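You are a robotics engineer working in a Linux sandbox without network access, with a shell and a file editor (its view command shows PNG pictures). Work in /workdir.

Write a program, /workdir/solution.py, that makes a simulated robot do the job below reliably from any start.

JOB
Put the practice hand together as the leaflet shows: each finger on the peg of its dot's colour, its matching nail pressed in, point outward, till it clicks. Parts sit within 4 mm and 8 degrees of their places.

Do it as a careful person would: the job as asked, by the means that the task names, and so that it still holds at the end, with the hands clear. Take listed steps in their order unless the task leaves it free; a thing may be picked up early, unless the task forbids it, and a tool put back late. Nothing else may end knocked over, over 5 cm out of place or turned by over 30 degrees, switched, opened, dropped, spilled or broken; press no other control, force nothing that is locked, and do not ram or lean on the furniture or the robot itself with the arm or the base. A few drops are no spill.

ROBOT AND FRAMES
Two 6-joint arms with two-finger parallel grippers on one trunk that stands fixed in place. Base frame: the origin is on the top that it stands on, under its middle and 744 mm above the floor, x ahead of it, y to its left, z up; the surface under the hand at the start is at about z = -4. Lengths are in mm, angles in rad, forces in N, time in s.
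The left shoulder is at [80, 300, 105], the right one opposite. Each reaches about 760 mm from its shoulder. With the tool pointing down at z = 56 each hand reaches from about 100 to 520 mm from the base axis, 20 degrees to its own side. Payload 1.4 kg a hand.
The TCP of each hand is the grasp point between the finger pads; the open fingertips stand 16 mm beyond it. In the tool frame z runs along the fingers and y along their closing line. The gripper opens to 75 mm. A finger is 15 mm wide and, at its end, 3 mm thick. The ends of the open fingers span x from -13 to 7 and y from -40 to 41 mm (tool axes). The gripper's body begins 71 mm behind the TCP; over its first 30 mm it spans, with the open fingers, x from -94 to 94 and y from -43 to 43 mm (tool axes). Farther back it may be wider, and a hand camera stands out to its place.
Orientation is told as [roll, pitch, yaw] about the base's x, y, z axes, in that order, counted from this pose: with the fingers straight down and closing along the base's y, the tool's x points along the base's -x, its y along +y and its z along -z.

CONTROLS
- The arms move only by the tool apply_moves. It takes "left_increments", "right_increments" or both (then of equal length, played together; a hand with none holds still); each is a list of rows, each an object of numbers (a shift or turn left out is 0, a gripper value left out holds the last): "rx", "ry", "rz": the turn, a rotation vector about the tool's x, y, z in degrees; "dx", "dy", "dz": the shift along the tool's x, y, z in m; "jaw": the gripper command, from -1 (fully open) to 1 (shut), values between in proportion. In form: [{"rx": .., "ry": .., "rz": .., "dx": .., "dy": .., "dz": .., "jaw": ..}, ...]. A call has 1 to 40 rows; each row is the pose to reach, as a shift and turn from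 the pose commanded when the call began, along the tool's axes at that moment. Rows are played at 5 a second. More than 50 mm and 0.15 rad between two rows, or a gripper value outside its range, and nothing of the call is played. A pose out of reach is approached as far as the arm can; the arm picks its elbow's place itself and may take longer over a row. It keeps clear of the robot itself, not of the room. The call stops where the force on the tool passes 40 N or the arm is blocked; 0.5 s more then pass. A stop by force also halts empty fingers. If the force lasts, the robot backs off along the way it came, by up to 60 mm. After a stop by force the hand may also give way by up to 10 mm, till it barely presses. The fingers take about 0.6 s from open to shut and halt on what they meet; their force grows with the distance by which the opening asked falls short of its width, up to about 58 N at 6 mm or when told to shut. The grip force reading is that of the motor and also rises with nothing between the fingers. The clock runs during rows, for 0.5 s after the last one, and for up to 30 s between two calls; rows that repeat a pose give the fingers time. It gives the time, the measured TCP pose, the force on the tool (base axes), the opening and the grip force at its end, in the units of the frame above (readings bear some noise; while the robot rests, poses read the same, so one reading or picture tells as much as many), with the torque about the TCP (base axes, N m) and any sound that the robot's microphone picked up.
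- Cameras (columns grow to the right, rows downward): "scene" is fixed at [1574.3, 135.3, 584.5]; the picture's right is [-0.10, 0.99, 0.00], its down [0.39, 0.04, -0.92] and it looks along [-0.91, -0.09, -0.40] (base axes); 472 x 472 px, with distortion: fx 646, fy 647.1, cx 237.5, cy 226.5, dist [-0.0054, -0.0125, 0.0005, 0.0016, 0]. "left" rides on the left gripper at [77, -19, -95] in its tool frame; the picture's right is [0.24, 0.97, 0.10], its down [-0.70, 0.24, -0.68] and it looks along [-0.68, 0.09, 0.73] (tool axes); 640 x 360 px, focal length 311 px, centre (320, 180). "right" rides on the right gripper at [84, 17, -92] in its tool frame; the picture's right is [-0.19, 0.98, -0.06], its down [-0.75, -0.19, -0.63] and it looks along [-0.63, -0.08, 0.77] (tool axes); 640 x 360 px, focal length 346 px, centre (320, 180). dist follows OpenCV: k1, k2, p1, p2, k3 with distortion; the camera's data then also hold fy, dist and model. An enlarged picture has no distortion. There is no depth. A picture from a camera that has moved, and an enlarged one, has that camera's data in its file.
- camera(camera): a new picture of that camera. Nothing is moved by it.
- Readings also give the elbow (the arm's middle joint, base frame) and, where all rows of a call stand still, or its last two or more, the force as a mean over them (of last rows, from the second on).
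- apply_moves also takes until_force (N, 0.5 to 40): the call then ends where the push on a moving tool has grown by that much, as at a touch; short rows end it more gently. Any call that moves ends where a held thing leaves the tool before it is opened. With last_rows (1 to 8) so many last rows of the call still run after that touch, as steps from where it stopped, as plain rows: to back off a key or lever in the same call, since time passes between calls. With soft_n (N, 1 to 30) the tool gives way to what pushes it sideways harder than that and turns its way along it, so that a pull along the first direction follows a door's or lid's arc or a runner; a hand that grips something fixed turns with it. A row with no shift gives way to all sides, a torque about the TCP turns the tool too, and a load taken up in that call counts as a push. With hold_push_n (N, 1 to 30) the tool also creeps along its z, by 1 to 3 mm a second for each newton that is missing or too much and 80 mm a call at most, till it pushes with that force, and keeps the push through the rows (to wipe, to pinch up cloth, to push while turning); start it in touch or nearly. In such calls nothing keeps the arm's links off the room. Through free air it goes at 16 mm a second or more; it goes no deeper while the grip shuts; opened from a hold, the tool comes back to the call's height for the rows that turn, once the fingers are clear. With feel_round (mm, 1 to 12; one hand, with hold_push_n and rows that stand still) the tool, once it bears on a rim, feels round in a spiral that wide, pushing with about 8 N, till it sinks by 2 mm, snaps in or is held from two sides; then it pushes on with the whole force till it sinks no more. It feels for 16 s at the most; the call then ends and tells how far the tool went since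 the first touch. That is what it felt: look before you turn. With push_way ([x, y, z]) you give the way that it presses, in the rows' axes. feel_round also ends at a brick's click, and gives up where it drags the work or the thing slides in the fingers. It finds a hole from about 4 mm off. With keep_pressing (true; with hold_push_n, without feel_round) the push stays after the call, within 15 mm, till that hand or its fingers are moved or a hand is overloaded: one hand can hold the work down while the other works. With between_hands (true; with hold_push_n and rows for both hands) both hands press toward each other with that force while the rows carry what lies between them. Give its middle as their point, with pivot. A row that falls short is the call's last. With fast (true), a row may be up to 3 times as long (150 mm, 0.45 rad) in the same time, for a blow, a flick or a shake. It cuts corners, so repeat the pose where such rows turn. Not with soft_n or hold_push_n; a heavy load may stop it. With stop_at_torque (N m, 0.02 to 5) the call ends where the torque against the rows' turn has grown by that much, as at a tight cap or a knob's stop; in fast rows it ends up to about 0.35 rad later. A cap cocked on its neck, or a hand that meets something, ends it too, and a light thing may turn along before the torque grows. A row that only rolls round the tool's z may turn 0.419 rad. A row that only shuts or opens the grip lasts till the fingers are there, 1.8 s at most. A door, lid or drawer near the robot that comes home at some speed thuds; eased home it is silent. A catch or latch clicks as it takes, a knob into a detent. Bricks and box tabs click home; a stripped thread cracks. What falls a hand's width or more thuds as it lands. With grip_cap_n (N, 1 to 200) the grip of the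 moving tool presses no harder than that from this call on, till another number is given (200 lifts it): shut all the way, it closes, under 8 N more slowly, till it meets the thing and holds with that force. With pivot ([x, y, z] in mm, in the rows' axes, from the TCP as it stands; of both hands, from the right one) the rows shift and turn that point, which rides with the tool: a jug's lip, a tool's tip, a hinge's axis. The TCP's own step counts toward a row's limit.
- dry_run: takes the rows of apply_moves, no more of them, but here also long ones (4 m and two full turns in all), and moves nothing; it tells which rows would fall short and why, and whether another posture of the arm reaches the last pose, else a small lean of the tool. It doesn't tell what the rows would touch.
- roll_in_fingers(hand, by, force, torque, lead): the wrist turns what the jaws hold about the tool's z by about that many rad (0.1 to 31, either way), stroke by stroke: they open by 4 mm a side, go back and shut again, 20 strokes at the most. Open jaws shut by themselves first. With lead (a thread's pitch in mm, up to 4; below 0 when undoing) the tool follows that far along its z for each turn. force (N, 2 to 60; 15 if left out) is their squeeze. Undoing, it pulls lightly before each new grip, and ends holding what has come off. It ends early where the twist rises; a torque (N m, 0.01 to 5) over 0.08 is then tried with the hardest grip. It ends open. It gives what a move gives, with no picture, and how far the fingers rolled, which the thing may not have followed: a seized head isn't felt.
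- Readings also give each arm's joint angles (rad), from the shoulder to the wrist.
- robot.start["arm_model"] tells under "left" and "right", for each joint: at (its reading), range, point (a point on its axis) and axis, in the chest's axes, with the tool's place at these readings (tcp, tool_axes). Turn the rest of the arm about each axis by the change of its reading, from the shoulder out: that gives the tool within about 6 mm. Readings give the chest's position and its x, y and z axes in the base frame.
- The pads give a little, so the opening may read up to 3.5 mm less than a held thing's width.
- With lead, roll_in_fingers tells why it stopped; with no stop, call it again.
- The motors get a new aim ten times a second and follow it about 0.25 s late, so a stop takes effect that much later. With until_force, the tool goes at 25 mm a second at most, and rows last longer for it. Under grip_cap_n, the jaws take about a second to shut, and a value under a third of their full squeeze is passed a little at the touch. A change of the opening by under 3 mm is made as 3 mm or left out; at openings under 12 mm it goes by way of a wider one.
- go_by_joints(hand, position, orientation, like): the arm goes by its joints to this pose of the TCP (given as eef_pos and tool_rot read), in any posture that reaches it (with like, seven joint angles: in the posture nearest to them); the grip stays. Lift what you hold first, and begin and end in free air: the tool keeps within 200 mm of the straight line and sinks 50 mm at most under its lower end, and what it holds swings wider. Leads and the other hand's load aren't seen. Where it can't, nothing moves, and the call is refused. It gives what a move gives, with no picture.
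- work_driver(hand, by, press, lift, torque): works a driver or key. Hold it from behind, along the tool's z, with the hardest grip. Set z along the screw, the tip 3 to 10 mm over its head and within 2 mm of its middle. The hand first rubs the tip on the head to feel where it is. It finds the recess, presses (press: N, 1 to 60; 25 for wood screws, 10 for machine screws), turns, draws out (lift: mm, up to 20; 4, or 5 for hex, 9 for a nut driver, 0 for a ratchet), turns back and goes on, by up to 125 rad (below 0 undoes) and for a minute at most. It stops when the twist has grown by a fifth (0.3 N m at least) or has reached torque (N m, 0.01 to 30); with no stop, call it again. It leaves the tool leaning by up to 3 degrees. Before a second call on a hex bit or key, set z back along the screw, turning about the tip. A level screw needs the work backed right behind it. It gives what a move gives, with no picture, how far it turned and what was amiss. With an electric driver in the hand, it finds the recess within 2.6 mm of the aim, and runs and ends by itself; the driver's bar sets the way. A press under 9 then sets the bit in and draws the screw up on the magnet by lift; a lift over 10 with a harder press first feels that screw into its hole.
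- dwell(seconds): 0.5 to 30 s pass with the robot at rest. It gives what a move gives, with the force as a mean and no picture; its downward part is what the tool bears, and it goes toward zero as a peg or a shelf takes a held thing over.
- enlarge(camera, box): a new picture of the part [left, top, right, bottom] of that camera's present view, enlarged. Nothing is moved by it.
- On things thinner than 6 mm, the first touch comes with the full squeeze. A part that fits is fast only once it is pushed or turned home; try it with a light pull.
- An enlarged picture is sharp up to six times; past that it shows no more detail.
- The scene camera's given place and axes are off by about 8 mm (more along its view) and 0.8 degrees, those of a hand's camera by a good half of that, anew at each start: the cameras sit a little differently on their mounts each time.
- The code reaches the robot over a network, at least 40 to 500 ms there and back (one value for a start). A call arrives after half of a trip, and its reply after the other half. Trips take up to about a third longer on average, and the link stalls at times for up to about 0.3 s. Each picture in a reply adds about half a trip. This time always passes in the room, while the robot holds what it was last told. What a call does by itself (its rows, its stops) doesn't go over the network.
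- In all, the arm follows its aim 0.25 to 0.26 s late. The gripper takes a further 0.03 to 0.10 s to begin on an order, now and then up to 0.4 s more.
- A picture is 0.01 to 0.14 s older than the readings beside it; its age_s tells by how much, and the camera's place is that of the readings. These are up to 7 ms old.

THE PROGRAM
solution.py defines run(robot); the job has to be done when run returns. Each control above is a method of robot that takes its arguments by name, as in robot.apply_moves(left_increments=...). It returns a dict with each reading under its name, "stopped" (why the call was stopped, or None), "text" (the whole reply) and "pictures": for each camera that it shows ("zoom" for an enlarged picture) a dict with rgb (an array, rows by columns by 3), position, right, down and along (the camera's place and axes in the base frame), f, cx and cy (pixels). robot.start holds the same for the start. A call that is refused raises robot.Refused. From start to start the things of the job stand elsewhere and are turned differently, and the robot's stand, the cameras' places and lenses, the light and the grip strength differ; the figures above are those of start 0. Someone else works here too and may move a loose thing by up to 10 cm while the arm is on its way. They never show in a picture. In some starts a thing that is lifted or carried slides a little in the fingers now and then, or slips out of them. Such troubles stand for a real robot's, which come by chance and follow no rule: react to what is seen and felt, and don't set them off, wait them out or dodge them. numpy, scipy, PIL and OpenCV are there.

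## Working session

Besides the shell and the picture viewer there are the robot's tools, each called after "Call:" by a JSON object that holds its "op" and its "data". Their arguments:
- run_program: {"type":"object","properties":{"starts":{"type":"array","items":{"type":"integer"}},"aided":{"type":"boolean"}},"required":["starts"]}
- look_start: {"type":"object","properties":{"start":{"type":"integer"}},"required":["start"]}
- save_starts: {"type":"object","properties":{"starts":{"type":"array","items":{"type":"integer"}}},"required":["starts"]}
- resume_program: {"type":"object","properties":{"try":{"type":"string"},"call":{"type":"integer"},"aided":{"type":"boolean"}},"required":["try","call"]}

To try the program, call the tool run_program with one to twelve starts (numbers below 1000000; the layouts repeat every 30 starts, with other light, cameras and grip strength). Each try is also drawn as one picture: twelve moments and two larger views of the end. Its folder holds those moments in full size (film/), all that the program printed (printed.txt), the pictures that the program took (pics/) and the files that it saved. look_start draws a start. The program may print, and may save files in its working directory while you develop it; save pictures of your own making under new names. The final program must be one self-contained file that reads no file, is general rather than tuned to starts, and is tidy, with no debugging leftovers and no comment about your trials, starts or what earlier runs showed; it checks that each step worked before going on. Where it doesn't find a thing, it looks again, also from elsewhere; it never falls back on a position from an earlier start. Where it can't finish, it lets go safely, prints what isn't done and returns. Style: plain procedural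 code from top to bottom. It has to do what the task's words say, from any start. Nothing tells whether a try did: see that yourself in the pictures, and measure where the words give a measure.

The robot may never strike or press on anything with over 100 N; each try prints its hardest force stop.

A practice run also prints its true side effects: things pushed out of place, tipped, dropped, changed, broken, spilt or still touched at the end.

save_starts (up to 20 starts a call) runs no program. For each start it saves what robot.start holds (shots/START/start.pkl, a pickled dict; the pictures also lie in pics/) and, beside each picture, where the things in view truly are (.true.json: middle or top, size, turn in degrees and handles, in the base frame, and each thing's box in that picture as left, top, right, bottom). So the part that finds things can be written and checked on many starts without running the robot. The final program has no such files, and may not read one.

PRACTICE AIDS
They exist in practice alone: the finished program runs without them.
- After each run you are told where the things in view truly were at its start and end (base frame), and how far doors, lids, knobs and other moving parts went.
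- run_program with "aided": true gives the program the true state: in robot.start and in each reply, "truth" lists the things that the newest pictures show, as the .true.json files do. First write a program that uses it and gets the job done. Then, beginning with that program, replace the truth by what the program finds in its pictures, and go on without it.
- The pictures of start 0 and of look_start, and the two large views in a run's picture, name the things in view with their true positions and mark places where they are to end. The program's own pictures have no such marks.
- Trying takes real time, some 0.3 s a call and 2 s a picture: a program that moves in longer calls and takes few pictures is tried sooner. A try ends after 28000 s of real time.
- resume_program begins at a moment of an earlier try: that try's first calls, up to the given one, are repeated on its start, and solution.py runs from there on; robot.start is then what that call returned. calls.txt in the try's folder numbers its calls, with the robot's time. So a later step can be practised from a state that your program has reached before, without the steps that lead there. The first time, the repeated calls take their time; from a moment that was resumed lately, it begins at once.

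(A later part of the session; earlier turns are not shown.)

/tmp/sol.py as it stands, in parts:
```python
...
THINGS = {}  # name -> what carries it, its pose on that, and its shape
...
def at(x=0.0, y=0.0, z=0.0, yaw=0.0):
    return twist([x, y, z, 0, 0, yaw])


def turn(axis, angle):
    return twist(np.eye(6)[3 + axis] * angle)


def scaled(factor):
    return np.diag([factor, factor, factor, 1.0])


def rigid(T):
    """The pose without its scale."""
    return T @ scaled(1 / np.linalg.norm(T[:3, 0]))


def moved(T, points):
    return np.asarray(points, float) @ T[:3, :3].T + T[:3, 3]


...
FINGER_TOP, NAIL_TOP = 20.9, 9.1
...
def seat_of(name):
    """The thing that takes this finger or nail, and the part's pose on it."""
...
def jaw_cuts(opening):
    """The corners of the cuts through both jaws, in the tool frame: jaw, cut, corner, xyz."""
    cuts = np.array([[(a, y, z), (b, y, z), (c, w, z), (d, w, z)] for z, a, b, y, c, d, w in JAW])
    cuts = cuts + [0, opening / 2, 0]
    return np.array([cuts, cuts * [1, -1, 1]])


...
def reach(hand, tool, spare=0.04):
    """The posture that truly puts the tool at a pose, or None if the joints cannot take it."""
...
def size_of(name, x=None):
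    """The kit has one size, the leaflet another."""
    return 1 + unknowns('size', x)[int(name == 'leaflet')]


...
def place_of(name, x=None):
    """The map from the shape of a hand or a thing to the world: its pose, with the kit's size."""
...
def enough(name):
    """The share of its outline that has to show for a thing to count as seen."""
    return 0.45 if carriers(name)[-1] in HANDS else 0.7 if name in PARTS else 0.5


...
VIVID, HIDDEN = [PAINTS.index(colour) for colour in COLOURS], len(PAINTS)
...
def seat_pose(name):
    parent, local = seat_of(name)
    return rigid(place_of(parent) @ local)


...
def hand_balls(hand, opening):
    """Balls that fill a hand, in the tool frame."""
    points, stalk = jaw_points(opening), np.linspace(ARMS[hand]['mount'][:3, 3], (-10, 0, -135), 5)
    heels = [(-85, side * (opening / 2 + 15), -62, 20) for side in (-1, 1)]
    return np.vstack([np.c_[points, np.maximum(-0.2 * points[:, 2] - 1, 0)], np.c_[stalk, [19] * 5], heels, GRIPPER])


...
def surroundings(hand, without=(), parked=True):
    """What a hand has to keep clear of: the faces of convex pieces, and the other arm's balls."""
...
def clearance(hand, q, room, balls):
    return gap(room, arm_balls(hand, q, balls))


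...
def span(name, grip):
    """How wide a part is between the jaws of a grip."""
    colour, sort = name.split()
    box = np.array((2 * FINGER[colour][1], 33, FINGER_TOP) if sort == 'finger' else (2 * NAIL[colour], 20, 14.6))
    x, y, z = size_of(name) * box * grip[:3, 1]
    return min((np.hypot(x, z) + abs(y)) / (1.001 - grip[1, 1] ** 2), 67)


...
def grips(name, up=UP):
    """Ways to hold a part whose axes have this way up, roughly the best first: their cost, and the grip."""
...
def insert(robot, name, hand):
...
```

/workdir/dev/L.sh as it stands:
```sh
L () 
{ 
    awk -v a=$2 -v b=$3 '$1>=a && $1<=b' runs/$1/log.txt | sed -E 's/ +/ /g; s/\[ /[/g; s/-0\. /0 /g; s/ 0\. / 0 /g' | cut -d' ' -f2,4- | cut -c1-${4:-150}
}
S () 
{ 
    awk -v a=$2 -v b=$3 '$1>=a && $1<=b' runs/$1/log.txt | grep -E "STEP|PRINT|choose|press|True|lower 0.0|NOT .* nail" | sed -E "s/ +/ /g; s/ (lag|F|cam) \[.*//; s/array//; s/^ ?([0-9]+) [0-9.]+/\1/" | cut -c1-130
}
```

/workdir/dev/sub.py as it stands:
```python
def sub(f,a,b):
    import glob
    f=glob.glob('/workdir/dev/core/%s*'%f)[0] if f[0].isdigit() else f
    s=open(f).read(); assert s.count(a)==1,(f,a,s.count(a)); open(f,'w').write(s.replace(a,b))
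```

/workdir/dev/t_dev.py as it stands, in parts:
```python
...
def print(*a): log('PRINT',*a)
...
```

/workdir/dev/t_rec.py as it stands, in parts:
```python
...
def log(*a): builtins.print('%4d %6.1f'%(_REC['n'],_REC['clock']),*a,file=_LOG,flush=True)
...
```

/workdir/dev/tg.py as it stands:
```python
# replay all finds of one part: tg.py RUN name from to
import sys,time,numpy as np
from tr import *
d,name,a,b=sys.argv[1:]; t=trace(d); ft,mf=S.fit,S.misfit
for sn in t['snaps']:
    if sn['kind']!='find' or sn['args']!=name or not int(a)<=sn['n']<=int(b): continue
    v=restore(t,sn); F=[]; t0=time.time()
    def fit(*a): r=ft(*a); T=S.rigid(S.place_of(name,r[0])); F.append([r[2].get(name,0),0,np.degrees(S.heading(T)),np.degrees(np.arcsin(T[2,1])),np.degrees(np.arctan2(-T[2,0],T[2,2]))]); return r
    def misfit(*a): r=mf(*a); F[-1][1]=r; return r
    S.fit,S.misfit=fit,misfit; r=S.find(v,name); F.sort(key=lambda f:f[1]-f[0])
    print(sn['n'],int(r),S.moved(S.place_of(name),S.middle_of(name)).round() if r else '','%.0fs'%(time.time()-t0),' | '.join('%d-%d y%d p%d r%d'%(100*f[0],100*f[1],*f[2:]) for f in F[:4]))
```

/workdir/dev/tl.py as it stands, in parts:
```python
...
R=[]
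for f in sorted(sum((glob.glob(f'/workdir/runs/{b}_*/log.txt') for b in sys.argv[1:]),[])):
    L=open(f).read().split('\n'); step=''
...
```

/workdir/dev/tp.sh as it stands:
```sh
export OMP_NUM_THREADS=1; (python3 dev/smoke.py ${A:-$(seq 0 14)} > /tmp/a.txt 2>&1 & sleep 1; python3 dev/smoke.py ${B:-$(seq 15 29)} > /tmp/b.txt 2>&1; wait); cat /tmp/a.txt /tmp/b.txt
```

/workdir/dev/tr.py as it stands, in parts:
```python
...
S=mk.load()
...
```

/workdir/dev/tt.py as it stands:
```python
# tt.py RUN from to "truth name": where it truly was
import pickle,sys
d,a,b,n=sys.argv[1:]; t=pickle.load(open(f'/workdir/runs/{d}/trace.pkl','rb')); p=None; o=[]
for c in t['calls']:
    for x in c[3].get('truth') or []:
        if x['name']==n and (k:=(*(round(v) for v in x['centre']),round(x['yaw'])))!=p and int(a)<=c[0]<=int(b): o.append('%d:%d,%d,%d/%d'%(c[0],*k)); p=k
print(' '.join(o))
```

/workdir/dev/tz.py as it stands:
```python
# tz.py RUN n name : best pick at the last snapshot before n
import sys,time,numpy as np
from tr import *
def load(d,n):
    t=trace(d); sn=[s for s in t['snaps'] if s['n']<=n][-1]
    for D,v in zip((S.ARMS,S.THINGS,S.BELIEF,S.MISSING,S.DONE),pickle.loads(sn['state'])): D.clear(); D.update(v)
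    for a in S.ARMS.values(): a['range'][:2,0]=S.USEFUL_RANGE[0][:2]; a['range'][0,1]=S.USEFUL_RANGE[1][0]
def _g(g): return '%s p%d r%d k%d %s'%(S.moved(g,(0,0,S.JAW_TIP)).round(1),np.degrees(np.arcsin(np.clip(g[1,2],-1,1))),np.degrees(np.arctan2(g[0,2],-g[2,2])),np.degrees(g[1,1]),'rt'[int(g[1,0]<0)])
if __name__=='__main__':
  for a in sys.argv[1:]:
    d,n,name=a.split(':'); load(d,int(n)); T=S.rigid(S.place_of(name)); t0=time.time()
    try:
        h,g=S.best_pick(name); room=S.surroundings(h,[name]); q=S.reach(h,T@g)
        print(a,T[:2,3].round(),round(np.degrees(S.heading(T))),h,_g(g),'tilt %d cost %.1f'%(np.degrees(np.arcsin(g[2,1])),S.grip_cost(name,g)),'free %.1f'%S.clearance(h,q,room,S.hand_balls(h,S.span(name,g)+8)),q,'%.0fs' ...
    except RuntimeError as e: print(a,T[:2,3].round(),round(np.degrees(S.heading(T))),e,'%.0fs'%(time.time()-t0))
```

View /workdir/pics/m.png

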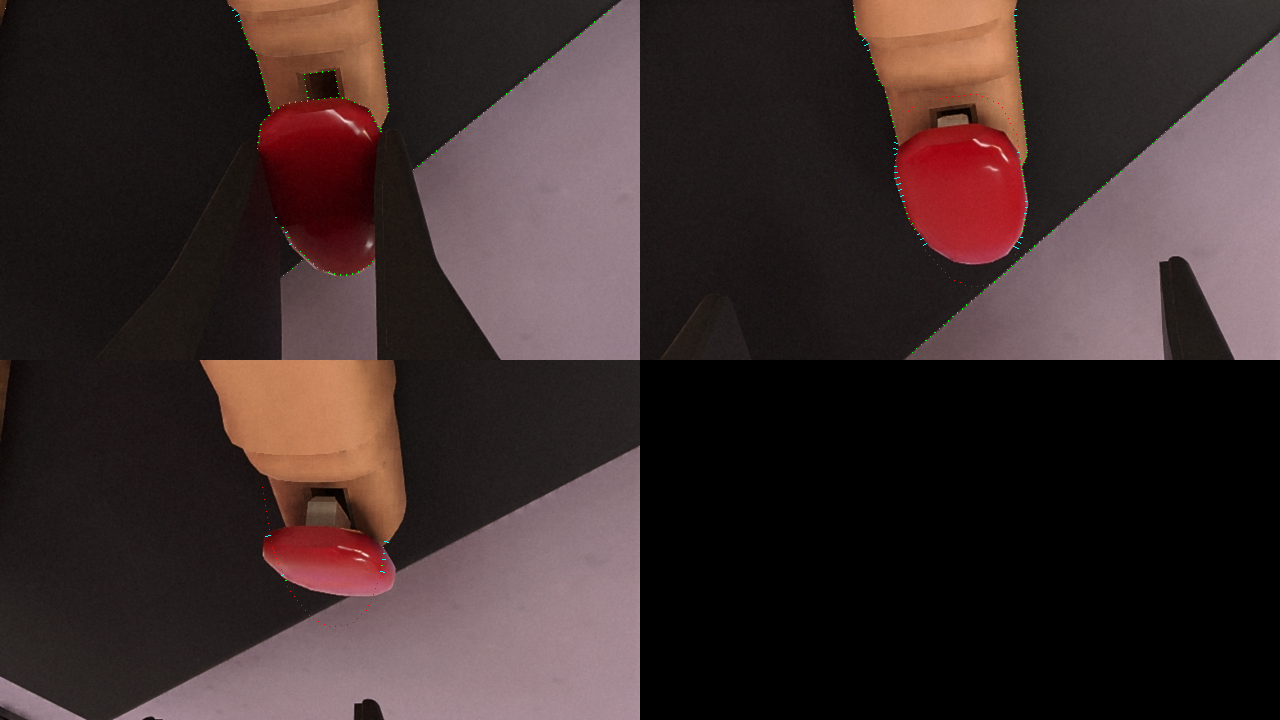

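```bash
cd /workdir/dev; python3 - <<'E'
from sub import sub
sub('45',"""    if fallen and seat_of(name)[0] in THINGS:
        places[:0] = [(seat_of(name)[0], seat_pose(name) @ at(z=z) @ scaled(size), [.5, .5, 2, tilt, tilt / 2, .03])
                      for z, tilt in ((0, .04), (3, .15))]
    return places
""","""    return places_in_seat(name) + places if fallen and seat_of(name)[0] in THINGS else places


def places_in_seat(name):
    \"\"\"How a part may stand in its seat: home, proud of it, or tipped over its front rim.\"\"\"
    return [(seat_of(name)[0], seat_pose(name) @ at(z=z) @ turn(0, pitch) @ scaled(size_of(name)),
             [.5, 10 * tilt, 2, tilt, tilt / 2, .03])
            for z, pitch, tilt in ((0, 0, .04), (3, 0.1, .15), (5, 0.55, .15), (6, 0.9, .15))]
""")
E
python3 tg.py 024_start130 "red nail" 1100 1200; python3 tg.py 024_start130 "blue nail" 570 740;  python3 tg.py 024_start132 "purple nail" 540 660
```

```text
1101 1 [339. -20.  27.] 3s 100-2 y-171 p23 r0 | 88-0 y-165 p-30 r9 | 85-1 y-168 p16 r2 | 72-0 y-172 p35 r1
1119 1 [339. -20.  27.] 3s 100-2 y-171 p23 r0 | 80-7 y-170 p11 r0 | 73-1 y-172 p34 r1 | 72-0 y-165 p-29 r5
1131 1 [341. -17.  16.] 3s 100-0 y-166 p16 r13 | 96-0 y-171 p23 r1 | 96-0 y-170 p21 r4 | 96-1 y-170 p18 r0
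1164 0  3s 62-14 y-55 p-46 r-15 | 60-12 y129 p51 r5 | 53-32 y109 p42 r-4 | 30-33 y-63 p54 r10
1179 1 [343. -15.  22.] 3s 96-1 y-140 p-25 r10 | 80-13 y55 p18 r-4 | 70-6 y55 p26 r3 | 68-7 y-129 p59 r25
1197 0  3s 61-11 y-80 p56 r12 | 75-25 y-158 p44 r-1 | 52-9 y-3 p14 r4 | 46-11 y113 p58 r-4
579 1 [490. -37.  16.] 3s 96-28 y128 p14 r-2 | 100-34 y128 p-3 r0 | 100-36 y129 p2 r-1 | 91-32 y128 p0 r-5
600 0  0s 42-13 y-60 p14 r0 | 39-13 y126 p4 r-14
611 0  0s 35-0 y122 p14 r0 | 45-13 y-62 p14 r0
625 1 [494. -41.  16.] 0s 80-28 y119 p14 r0 | 44-35 y-48 p14 r0
638 1 [495. -35.  16.] 0s 77-0 y127 p14 r0 | 47-16 y-61 p14 r0
650 0  0s 
662 0  0s 
675 1 [492. -48.  16.] 0s 85-6 y107 p14 r0 | 68-6 y-43 p14 r0
688 0  0s 
700 0  0s 
713 0  0s 
724 0  0s 
553 1 [ 320. -176.   27.] 3s 95-10 y160 p28 r-1 | 92-10 y160 p27 r-1 | 84-6 y146 p-30 r-23 | 82-6 y160 p33 r-11
585 1 [ 323. -181.   17.] 3s 100-15 y156 p-2 r-162 | 92-10 y164 p-26 r10 | 95-15 y156 p-3 r-1 | 90-14 y158 p-10 r1
596 1 [ 319. -178.   27.] 1s 82-18 y161 p20 r-3 | 74-23 y159 p-1 r0 | 72-22 y159 p2 r-1 | 62-25 y163 p44 r-4
627 1 [ 322. -175.   16.] 3s 100-1 y161 p17 r2 | 100-1 y161 p-30 r-6 | 100-6 y159 p20 r0 | 100-7 y159 p17 r0
656 1 [ 320. -178.   28.] 3s 94-26 y157 p13 r1 | 92-25 y158 p2 r0 | 89-25 y158 p-1 r0 | 87-24 y158 p14 r2
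```

```bash
cd /workdir/dev; python3 - <<'E'
from sub import sub
sub('45',"""    return wrong.sum() / max((seen != HIDDEN).sum(), 1) + (finger and upright and own.sum() < foreign.sum() + 20)
""","""    share = wrong.sum() / max((seen != HIDDEN).sum(), 1)
    another = own.sum() < foreign.sum() + 20 if upright else share > 0.3
    return np.inf if finger and another else share
""")
sub('45',"""        another = name.endswith('finger') and wrong > 0.3
        if share > max(enough(name), best[0] + wrong + 0.01) and not another:
""","""        if share > enough(name) and share - wrong > best[0] + 0.01:
""")
E
cd ..; . dev/L.sh; S 024_start136 720 930 | grep -v "lower 0"; python3 dev/tt.py 024_start136 740 930 "purple false nail" | cut -c1-900; S 024_start143 205 260; S 024_start143 520 550;  S 024_start120 465 492
```

```text
722 STEP pick purple nail right [ 0. -2.4 5.9] p0 r0 k0 t holder
742 STEP set_down purple nail right [-0. -2.4 5.3] p0 r0 k0 t [ 405. -287. 1. 1. -23. -173.]
749 press 1 0.1 [-0.7 0. 0.1] [ 0.1 -0. -0.1]
753 measure r pun:25 NOT purple nail
753 PRINT the purple nail is not where it was
753 STEP look_for purple nail 0
766 measure r ten:65 NOT teal nail
766 find r purple nail True pun:26 (None, ([ 408., -287., 1., -61., -8., -155.]))
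766 STEP pick purple nail right [-0.8 -2.9 5.7] p-16 r-30 k0 t None
783 measure r pun:16 NOT purple nail
783 choose purple nail True [ 1.4 -2.3 5. ] p-32 r-94 k0 t
783 STEP hand_over purple nail right [ 1.4 -2.3 5. ] p-32 r-94 k0 t -> [ 0. -11.6 6.6] p90 r0 k0 r [ 397. -119. 134.]
805 measure l pun:69 NOT purple nail
805 choose purple nail True [ -0.8 -11.8 7.4] p87 r-175 k-2 t
805 STEP set_down purple nail left [ -0.8 -11.8 7.4] p87 r-175 k-2 t [274. 24. 9. -99. -8. -54.]
813 press 1 0.4 [-0. 0. 0.4] [ 0. -0.1 0. ]
817 measure l pun:12 NOT purple nail
817 PRINT the purple nail is not where it was
817 STEP look_for purple nail 0
829 find l purple nail True pun:5 (None, ([269., 28., 6., -88., -54., -89.]))
829 STEP pick purple nail right [-3.3 -2.9 7.1] p-8 r-90 k0 t None
847 choose purple nail True [ 2.8 -4.9 4.9] p-28 r-95 k1 t
847 STEP set_down purple nail right [ 2.8 -4.9 4.9] p-28 r-95 k1 t [200. 24. 9. 6. -42. -54.]
854 press 1 -2.6 [ 1.1 -1. -2.6] [ 0.1 0. -0. ]
858 measure r pun:25 NOT purple nail
858 PRINT the purple nail is not where it was
858 STEP look_for purple nail 0
870 find l purple nail True pun:20 (None, ([200., 22., 6., -21., -89., -21.]))
870 STEP pick purple nail right [-3.3 -2.9 7.1] p-8 r-90 k0 t None
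891 choose purple nail True [-3.3 -3.2 4.9] p-8 r-94 k0 t
891 STEP hand_over purple nail right [-3.3 -3.2 4.9] p-8 r-94 k0 t -> [ 0. -11.6 6.6] p90 r0 k0 r [448. 12. 115.]
915 measure l pun:64 NOT purple nail
915 choose purple nail True [ 0.4 -11. 7. ] p89 r-111 k0 t
915 STEP hand_over purple nail left [ 0.4 -11. 7. ] p89 r-111 k0 t -> [ 0. -2.5 6.8] p-16 r0 k0 t [ 459. -299. 238.]
920 measure l pun:50 NOT purple nail
920 choose purple nail True [ 0.7 -10.4 7.1] p86 r-69 k1 t
740:272,-371,45/-101 741:272,-370,45/-101 742:272,-371,45/-101 743:403,-276,35/-174 746:403,-276,12/-175 747:403,-277,2/-175 748:403,-277,-3/-175 749:403,-277,-5/-175 751:406,-277,-5/-166 780:410,-275,2/-5 781:408,-275,35/-6 782:408,-275,36/-6 785:394,-116,139/-133 801:394,-116,139/-132 802:394,-116,139/-131 807:274,31,44/-29 810:276,27,24/-27 811:275,28,13/-27 812:274,30,8/-27 813:273,30,5/-28 814:263,36,-3/-174 844:264,39,-2/64 845:262,37,31/62 848:193,17,48/-41 851:193,17,22/-42 852:191,16,12/-42 853:192,16,7/-42 854:194,15,3/-42 855:194,19,-3/-27 856:191,20,-3/-86 888:188,21,-2/157 889:188,20,33/148 890:188,20,34/150 893:447,21,110/-96 911:447,21,110/-94 912:447,21,110/-92 918:459,-284,230/173 919:460,-284,230/172
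208 press 0 2.0 [ 0.4 -0.1 1.9] [ 0.2 -0.4 -0. ]
209 press 4 1.2 [0.5 0. 1.2] [ 0. -0.2 0.1]
210 press 11 0.2 [ 0.2 -0.3 0.2] [ 0. -0.2 0.1]
211 press 1 0.7 [ 0.4 -0.4 0.7] [ 0.1 -0.2 0.1]
216 STEP pick yellow finger left [ 0. -12.8 4.3] p8 r0 k0 r None
220 PRINT the yellow finger is not where it was
221 STEP look_for yellow finger 0
233 find l yellow finger True yef:30 (None, ([ 148., 295., 0., 0., 0., -166.]))
233 STEP pick yellow finger left [ 0.9 -14.8 7.1] p-20 r16 k-14 t None
235 PRINT the left arm stopped: out of reach
237 STEP pick yellow finger left [ 0.9 -14.8 7.1] p-20 r16 k-14 t None
249 lower 0.0 +0 [-0.1 0.4 0.3] [ 0. 0.1 -0. ]
253 choose yellow finger True [ -0.1 -11.3 5.8] p-24 r0 k0 t
253 STEP set_down yellow finger left [ -0.1 -11.3 5.8] p-24 r0 k0 t [193. -37. 0. 0. 0. -44.]
257 choose yellow finger True [ 0.1 -14. 8.3] p-27 r0 k0 t
524 STEP push_home blue nail right [0. 0.56 1.48 0. 0. 0.01]
537 PRINT something is in the way of the right hand
538 STEP push_home blue nail right [0.05 0.55 1.5 0. 0. 0. ]
547 press 0 1.5 [0.2 0.4 1.5] [0.3 0.4 0.1]
548 press 4 0.1 [-0.8 0. 0.1] [ 0.4 0.2 -0. ]
549 PRINT the right arm stopped: out of reach
465 lower 0.0 +1 [ 0.3 -0.4 0.1] [-0.1 -0.4 -0.1]
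469 choose purple finger True [ -0. -22. 10.3] p-51 r1 k0 r
469 STEP set_down purple finger right [ -0. -22. 10.3] p-51 r1 k0 r [253. 216. 0. 0. 0. 99.]
477 PRINT the right arm stopped: out of reach
478 PRINT the right arm stopped: out of reach
480 STEP set_down purple finger right [ -0.1 -21.8 10.5] p-51 r1 k0 r [240. 174. 0. 0. 0. 127.]
487 press 1 -0.8 [-0.6 -0.3 -0.8] [-0.3 0.3 -0. ]
491 STEP pick purple finger left [ 0. -13.3 4. ] p0 r0 k0 r None
```

```bash
cd /workdir; cat > dev/tst.py <<'E'
# outcome of steps: tst.py batches
import glob,sys,re,collections
R=collections.defaultdict(collections.Counter)
for f in sorted(sum((glob.glob(f'/workdir/runs/{b}_*/log.txt') for b in sys.argv[1:]),[])):
    L=open(f).read().split('\n'); I=[i for i,l in enumerate(L) if ' STEP ' in l]+[len(L)]
    for i,j in zip(I,I[1:]):
        w=L[i].split()
        if w[3] in('look_for','inspect'): continue
        m=re.search(r' r(-?\d+) k',L[i]); odd=bool(m and abs(int(m[1]))>50) or ' p8' in L[i] and bool(re.search(r' p8\d',L[i]))
        pr=[l for l in L[i:j] if 'PRINT' in l]
        o=re.sub('teal |blue |yellow |purple |red |left |right |the |stopped in row \d+ ','',pr[0][18:])[:34] if pr else 'ok'
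        R[w[3],w[5],'odd'*odd][o]+=1
for k in sorted(R): print(*k,dict(R[k].most_common()))
E
python3 -W ignore dev/tst.py 022 023 024
```

```text
hand_over finger  {'finger has slid in jaws': 2}
hand_over finger odd {'ok': 4}
hand_over nail odd {'ok': 3}
insert finger  {'ok': 134, 'finger has not gone into its seat': 5, 'arm stopped: (hand): held thing to': 2, 'no hand can take finger': 2, 'board is not where it was': 1, 'something is in way of hand': 1}
insert nail  {'ok': 113, 'nail is not home yet': 7, 'nail is not where it was': 5, 'nail has not gone into its seat': 4, 'finger is not where it was': 2}
pick finger  {'ok': 209, 'finger is not where it was': 12, 'jaws have missed finger': 10, 'arm stopped: out of reach': 7, 'something is in way of hand': 1, "a place is out of arm's reach": 1, 'no free way for hand': 1}
pick finger odd {'ok': 6, 'finger is not where it was': 1}
pick nail  {'ok': 172, 'something is in way of hand': 18, 'nail is not where it was': 6, 'nail does not show in jaws': 1, 'nail stands in its seat already': 1, 'arm stopped: (hand): held thing to': 1}
pick nail odd {'ok': 2}
push_home nail  {'ok': 58, 'nail is not home yet': 27, 'nail is not where it was': 8, 'finger is not where it was': 1, 'something is in way of hand': 1, 'arm stopped: out of reach': 1, "a place is out of arm's reach": 1}
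set_down finger  {'ok': 72, 'finger is not where it was': 2, 'arm stopped: (hand): held thing to': 1, 'arm stopped: out of reach': 1}
set_down finger odd {'ok': 2}
set_down nail  {'ok': 45, 'nail is not where it was': 3, 'something is in way of hand': 1}
set_down nail odd {'nail is not where it was': 2}
```

```bash
cd /workdir; grep -c "in the way" runs/02[234]_*/log.txt | grep -v ":0"; cd dev; python3 - <<'E'
from sub import sub
sub('80',"""  # how far a held part creeps between two looks
""","""  # how far a held part creeps between two looks
ON_PEG = {4: 7, 11: 2.5, 18: 1.5}  # N -> mm: a finger that stays higher at this push stands on top of its peg
""")
sub('20',"FINGER_TOP, NAIL_TOP = 20.9, 9.1\n","FINGER_TOP = 20.9\n")
E
grep -n "NAIL_TOP" core/*; python3 tz.py "024_start120:404:purple finger" "024_start123:299:purple finger"; cd ..; A="0 3 10" B="16 23 27" bash dev/tp.sh; cat dev/t_top.py
```

```text
runs/022_start67/log.txt:15
runs/022_start70/log.txt:1
runs/022_start79/log.txt:1
runs/022_start81/log.txt:1
runs/022_start83/log.txt:1
runs/023_start103/log.txt:2
runs/024_start143/log.txt:1
024_start120:404:purple finger [ 703. -186.] 18 right [ -3.1 -35.3  10.5] p-39 r38 k28 r tilt 10 cost 7.8 free 0.6 [ 0.25  1.14  0.45  0.78 -0.64 -0.88] 2s
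024_start123:299:purple finger [ 678. -242.] -176 right [  1.2 -13.9  12.3] p11 r-29 k26 r tilt -20 cost 7.4 free 1.5 [ 0.27  1.    0.7   0.96 -0.32  1.92] 3s
0 RL  R   RL  RL  RL  R   R   RL  RL  RL  616 18s []
3 L   RR  LR  RL  R   R   RR  R   L   R   530 14s []
10 R   R   RL  LR  R   RR  RR  RL  RR  RR  612 13s []
16 LR  L   L   LR  RR  RR  RR  RL  RR  RR  637 13s []
23 L   L   L   RL  LL  L   R   R   L   L   439 54s ['no free way for the left hand']
27 RR  RR  RR  LR  R   L   R   R   R   R   519 12s []
_click=click_in
def click_in(robot,hand,name,goal,forces): _click(robot,hand,name,goal,forces if forces[0]==4 or name[0] in 'ty' else ())
```

```bash
cd /workdir/dev; cat > /tmp/g3.py <<'E'
import sys; sys.path.insert(0,'/workdir/dev')
from tz import *
from tz import _g
for a in sys.argv[1:]:
  d,n,name=a.split(':'); load(d,int(n)); T=S.rigid(S.place_of(name)); R={}
  for h in S.HANDS:
    room=S.surroundings(h,[name])
    for c,g in S.grips(name,T[2,:3]):
        q=S.reach(h,T@g,0.02)
        if q is None: continue
        hi=S.reach(h,S.at(z=S.HOVER)@T@g,0.04); b=S.hand_balls(h,S.span(name,g)+8); fr=S.clearance(h,q,room,b)
        if fr<-1: continue
        k=(round(np.degrees(np.arcsin(abs(g[2,1])))),round(np.degrees(np.arcsin(abs(g[1,1])))/5)*5,hi is not None)
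        low=S.moved(g,S.jaw_cuts(15)[:,0])[...,2].min(1).max()
        R.setdefault(k,'c%.1f %s low %.1f elbow %.2f span %d'%(c,_g(g),low,q[2],S.span(name,g)))
  print(a)
  for k in sorted(R):
    if k[0]<25: print('  ',k,R[k])
E
python3 /tmp/g3.py "024_start120:404:purple finger" "024_start123:299:purple finger" "023_start90:91:teal finger"
```

```text
024_start120:404:purple finger
   (0, 45, False) c9.7 [  2.7 -23.5   6.3] p-32 r39 k40 r low 2.0 elbow 0.28 span 66
   (10, 30, False) c4.8 [ -0.6 -20.1  10.3] p-37 r37 k28 r low 7.8 elbow 0.30 span 38
   (10, 30, True) c7.9 [ -3.1 -35.3  10.5] p-39 r38 k28 r low 7.8 elbow 0.45 span 38
   (10, 45, False) c9.5 [ -2.2 -19.3  12.2] p-23 r39 k39 r low 10.1 elbow 0.46 span 64
   (10, 45, True) c9.6 [ -2.7 -18.9  12.4] p-26 r42 k39 r low 10.1 elbow 0.62 span 64
   (21, 15, False) c8.3 [ -1.7 -18.2  12. ] p-40 r33 k13 r low 11.5 elbow 0.26 span 25
   (21, 30, False) c10.4 [-1.3  3.4 12.2] p-11 r29 k-26 t low 13.1 elbow 0.56 span 37
   (21, 30, True) c10.7 [-1.9  8.7 12.8] p-18 r33 k-26 t low 13.1 elbow 0.71 span 37
024_start123:299:purple finger
   (0, 45, False) c9.5 [ -2.6 -10.8   6.7] p31 r-37 k-40 t low 2.6 elbow 0.28 span 66
   (10, 30, False) c4.6 [  0.1 -13.5  10.2] p35 r-35 k-28 t low 7.8 elbow 0.26 span 39
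   (10, 30, True) c7.0 [ 0.4  2.4 10.5] p39 r-38 k-28 t low 7.8 elbow 0.49 span 39
   (10, 45, True) c9.2 [  1.4 -14.3  12. ] p21 r-36 k-39 t low 10.1 elbow 0.54 span 64
   (21, 15, False) c7.6 [  0.9 -14.6  11.6] p33 r-30 k-13 t low 11.6 elbow 0.23 span 25
   (21, 30, False) c7.3 [  0.4 -13.5  11. ] p2 r-21 k26 t low 13.2 elbow 0.48 span 37
   (21, 30, True) c7.3 [  0.8 -13.5  11.6] p4 r-25 k26 r low 13.2 elbow 0.59 span 37
023_start90:91:teal finger
   (10, 0, False) c6.5 [-0.3  5.8  8.4] p-47 r-10 k0 r low 6.0 elbow 0.32 span 18
   (10, 15, False) c7.7 [-0.1  6.7  9.2] p-48 r-6 k-14 r low 6.8 elbow 0.31 span 27
   (10, 15, True) c8.0 [-0.1  6.8  9.3] p-50 r-7 k-14 r low 6.8 elbow 0.49 span 27
   (10, 45, False) c13.5 [ 2.1 10.4 12.8] p-38 r-35 k-39 r low 10.3 elbow 0.27 span 67
   (21, 0, False) c10.8 [ 0.3  3.9 10.9] p-47 r-20 k0 r low 10.4 elbow 0.40 span 18
   (21, 0, True) c10.8 [ 0.3  8.6 10.9] p-47 r-20 k0 r low 10.4 elbow 0.48 span 18
   (21, 15, False) c9.9 [ -0.  -16.4  12.6] p-54 r0 k-13 r low 11.9 elbow 0.30 span 27
   (21, 15, True) c10.3 [-0.  -9.5 12.6] p-54 r0 k-13 r low 11.9 elbow 0.44 span 27
```

```bash
cd /workdir; wc -l dev/core/*.py; cat dev/core/60_plan.py
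```

```text
   84 dev/core/10_base.py
  134 dev/core/20_shapes.py
  176 dev/core/30_arm.py
  220 dev/core/40_outline.py
  261 dev/core/45_search.py
  154 dev/core/50_room.py
   83 dev/core/55_move.py
  160 dev/core/60_plan.py
  113 dev/core/70_look.py
  248 dev/core/80_work.py
   95 dev/core/90_run.py
 1728 total
# ---------------------------------------------------------------- choosing grips
# A grip is the tool's pose on a part; a hold is a hand with a grip.

HOVER = 40  # mm above a part or its seat, from where a hand looks and goes straight down
STAND_OFF = 80  # mm from a part in the other hand, from where a hand goes straight in
PITCHES = np.r_[np.arange(-5, 6) * 0.14, np.outer((-1, 1), (0.77, 0.83, 0.87, 0.91, 0.95)).ravel()]


def span(name, grip):
    """How wide a part is between the jaws of a grip."""
    colour, sort = name.split()
    box = np.array((2 * FINGER[colour][1], 33, FINGER_TOP) if sort == 'finger' else (2 * NAIL[colour], 20, 14.6))
    x, y, z = size_of(name) * box * grip[:3, 1]
    return min((np.hypot(x, z) + abs(y)) / (1.001 - grip[1, 1] ** 2), 67)


def grip_cost(name, grip):
    """How badly a grip serves: it should be square to the part, from above, and near a finger's socket."""
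    finger, tilt, skew = name.endswith('finger'), abs(grip[::2, 1]).min(), abs(grip[1, 1])
    askew = tilt + 1.2 * skew + 6 * finger * max(tilt - 0.2, skew - 0.5, 0)
    off = (moved(grip, (0, 0, 11))[1] + (15 if finger else 2.5)) / 10
    return 4 * np.arcsin(grip[1, 2]) ** 2 + 4 * askew + 3 * (abs(grip[0, 2]) > -grip[2, 2]) + min(off ** 2, 3)


def grips(name, up=UP):
    """Ways to hold a part whose axes have this way up, roughly the best first: their cost, and the grip."""
    colour, sort = name.split()
    size, face = size_of(name), turn(1, np.round(np.arctan2(up[0], up[2] + 0.2) / (np.pi / 2)) * np.pi / 2)
    if sort == 'finger':
        places = [(-14, 10.5), (-22, 10), (3, 10.5), (8, 10.5), (28 - FINGER[colour][0], 7)]
        skews, sides, sole = np.arange(-3, 4) * 0.26, np.arange(-3, 4) * 0.18, 1.5
    else:
        places, skews, sides, sole = [(-2.5, 7.3), (-15.5, 6.8)], (-0.3, 0, 0.3), np.arange(-4, 5) * 0.18, 0.6
    tools, floor = np.eye(4)[None], (skin_of(name) @ up).min() * size + sole
    for choices in ([at(0, y * size, z * size) @ face for y, z in places], [turn(2, angle) for angle in skews],
                    [turn(1, angle) for angle in sides], [turn(0, angle) for angle in PITCHES],
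                    [at(yaw=way * np.pi / 2) @ DOWN @ at(z=-JAW_TIP) for way in (-1, 1)]):
        tools = (tools[:, None] @ np.array(choices)).reshape(-1, 4, 4)
    for tool in sorted(tools, key=lambda tool: grip_cost(name, tool)):
        shut, wide = (moved(tool, jaw_cuts(opening)[:, 0]) for opening in (15, span(name, tool) + 8))
        bite = ((moved(tool, (0, 0, JAW_TIP)) - shut) @ face[:3, 2]).max(1).min()
        wanted = 7.5 if sort == 'finger' else 4 if abs(face[0, 2]) > 0.5 else max(0.8 + 3 * abs(tool[1, 2]), 1.2)
        sink, fall = -tool[:3, 2] @ face[:3, 2], max(-tool[:3, 2] @ up, 0.1)
        depth = min((wanted - bite) / sink, ((wide @ up).min() - floor) / fall, 6)
        if fall > 0.4 and bite + depth * sink > (-3.5 if sort == 'finger' else -0.6 if up[2] > 0.9 else -2):
            yield grip_cost(name, tool), tool @ at(z=depth)


def tries(tool):
    """How often a hand has gone for this pose before. A similar one counts half."""
    return sum((abs(tool - other) < k * np.array([1, 1, 1, 60])).all() for other in TRIED for k in (0.05, 0.4)) / 2


def trouble(hand, tool, room, opening, spare):
    """How awkward it is to come straight down to a pose: 0 if not at all, inf if it cannot be done."""
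    q = reach(hand, tool, 0.06)
    high = None if q is None else reach(hand, at(z=HOVER) @ tool, 0.04)
    if high is None:
        return np.inf
    balls = hand_balls(hand, opening)
    free = min(clearance(hand, q, room, balls), clearance(hand, high, room, balls) - 3)
    slack = abs(q[:, None] - ARMS[hand]['range']).min()
    return np.inf if free < -1 else max(spare - free, 0) + 3 * max(-free, 0) + 4 * max(0.2 - slack, 0) + 0.7 * tries(tool)


def seating(name, hand, grip, room):
    """How awkward it is to seat a part with a hold."""
    cost = grip_cost(name, grip)
    return cost + trouble(hand, seat_pose(name) @ grip, room, span(name, grip) + 2, 0.5) if cost < 2.6 else np.inf


def seatings(name):
    """The three best holds for seating a part, and the cost above which it pays to change to them."""
    rooms, best = {hand: surroundings(hand, riders(name)) for hand in HANDS}, [(np.inf,)] * 3
    for cost, grip in grips(name):
        if cost > min(best[-1][0], 2.6):
            break
        best += [(seating(name, hand, grip, rooms[hand]), hand, grip) for hand in HANDS]
        best = sorted(best, key=lambda option: option[0])[:3]
    if best[0][0] == np.inf:
        raise RuntimeError("no hand can reach the %s's seat" % name)
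    return [option[1:] for option in best if option[0] < np.inf], best[0][0] + (1 if name.endswith('finger') else 2)


def catches(name):
    """The grips by which a hand takes a part from the other: from above, or a pinch of a nail's point."""
    square = [grip for cost, grip in itertools.takewhile(lambda option: option[0] < 3.4, grips(name))
              if abs(grip[0, 1]) > 0.999 and abs(grip[1, 2]) < 0.45 and (cost < 1 or name.endswith('finger'))]
    point = at(0, -12 * size_of(name), 6.8 * size_of(name)) @ turn(0, np.pi / 2)
    return square + [point @ DOWN @ at(z=-JAW_TIP, yaw=yaw) for yaw in (0, np.pi) if name.endswith('nail')]


def side_by_side(name, hand, grip, catch):
    """Is there room on a part for one hand with a grip and the other with a catch?"""
    hands = ((hand, grip), (other_hand(hand), catch))
    return apart(*(placed(tool, np.vstack([hand_balls(owner, span(name, tool) + more) for more in (-4, 2, 8)]))
                   for owner, tool in hands)) > 2.5


def best_pick(name):
    """The hold by which to pick a part up, with a view to what has to follow."""
    here, detour, offers = rigid(place_of(name)), seatings(name)[1], catches(name)
    without = riders(name) + ['holder'] * (THINGS[name]['parent'] == 'holder')
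    rooms, best, least = {hand: surroundings(hand, without) for hand in HANDS}, None, np.inf
    for cost, grip in grips(name, here[2, :3]):
        if cost + min(cost, detour) > least or best and cost > best[0] + 1.5:
            break
        for hand in HANDS:
            total = cost + trouble(hand, here @ grip, rooms[hand], span(name, grip) + 8, 2.5)
            if total < least:
                total += min(seating(name, hand, grip, rooms[hand]), detour)
            if total < least and here[2, 2] < 0.9:
                total += 0 if any(side_by_side(name, hand, grip, catch) for catch in offers) else 3
            if total < least:
                best, least = (cost, hand, grip), total
    if best is None:
        miss(name, 'no hand can take the %s')
    return best[1:]


def free_spot(name, lie, holds):
    """A pose for a part on the bare table between the things that suits all these holds, or None."""
    rooms = {hand: surroundings(hand) for hand in HANDS}
    taken = [arm['foot'][:2] for arm in ARMS.values()] + BELIEF['table']
    sides, things = ConvexHull(taken).equations, dict(rooms[holds[0][0]], floor=-np.inf)
    spots = CHANCE.uniform(np.min(taken, axis=0), np.max(taken, axis=0), (1500, 2))
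    spots = spots[(spots @ sides[:, :2].T + sides[:, 2]).max(1) < -40]
    cost = sum((np.linalg.norm(spots - ARMS[hand]['foot'][:2], axis=1) - 340) ** 2 / 100 for hand, _ in holds)
    cost += 0.1 * np.linalg.norm(spots - place_of(name)[:2, 3], axis=1)
    corners = np.c_[corners_of(name), np.zeros(len(corners_of(name)))]
    poses = (at(x, y, 0, CHANCE.uniform(-np.pi, np.pi)) @ lie for x, y in spots[np.argsort(cost)])
    for T in itertools.islice((T for T in poses if gap(things, placed(T, corners)) > 35), 150):
        if all(trouble(hand, T @ grip, rooms[hand], span(name, grip) + 8, 0.3) < 0.2 for hand, grip in holds):
            return T
    return None


def meeting_costs(giver, q, grip, catch, rooms):
    """A little for the height, and far more for joints near their ends and for too little room."""
    spot, taker = skeleton(ARMS[giver], q)[0] @ np.linalg.inv(grip), other_hand(giver)
    yield (spot[2, 3] / 500) ** 2 + max(abs(spot[1, 3]) - 200, 0) / 200
    postures = []
    for back, (hand, tool) in itertools.product((0, STAND_OFF), ((giver, grip), (taker, catch))):
        arm, tool = ARMS[hand], spot @ tool @ at(z=-back)
        q = posture(arm, tool, stretch=True)
        yield 10 * np.maximum(0.22 + (arm['range'] - q[:, None]) * [1, -1], 0).sum() + max(0.5 - q[2], 0)
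        yield np.linalg.norm((skeleton(arm, q)[0] - tool)[:3, 3]) / 20 if q[2] < 0.1 else 0
        postures.append((hand, q))
    bodies = [arm_balls(hand, q, ROUGH_HAND) for hand, q in postures]
    yield max(20 - apart(bodies[0][-8:], bodies[1]), 20 - apart(bodies[0], bodies[1][-8:]), 0) / 10
    for (hand, _), body in zip(postures, bodies):
        body = np.vstack([body, (*spot[:3, 3], 70)])
        yield max(40 - gap(rooms[hand], body), beyond_work(body) - 85, 0) / 15


def meeting(giver, grip, catch):
    """A pose for a part in the air in which one hand can give it to the other, or None."""
    rooms = {hand: surroundings(hand) for hand in HANDS}
    q, cost = best_posture(giver, meeting_costs, grip, catch, rooms)
    return skeleton(ARMS[giver], q)[0] @ np.linalg.inv(grip) if cost < 1 else None
```

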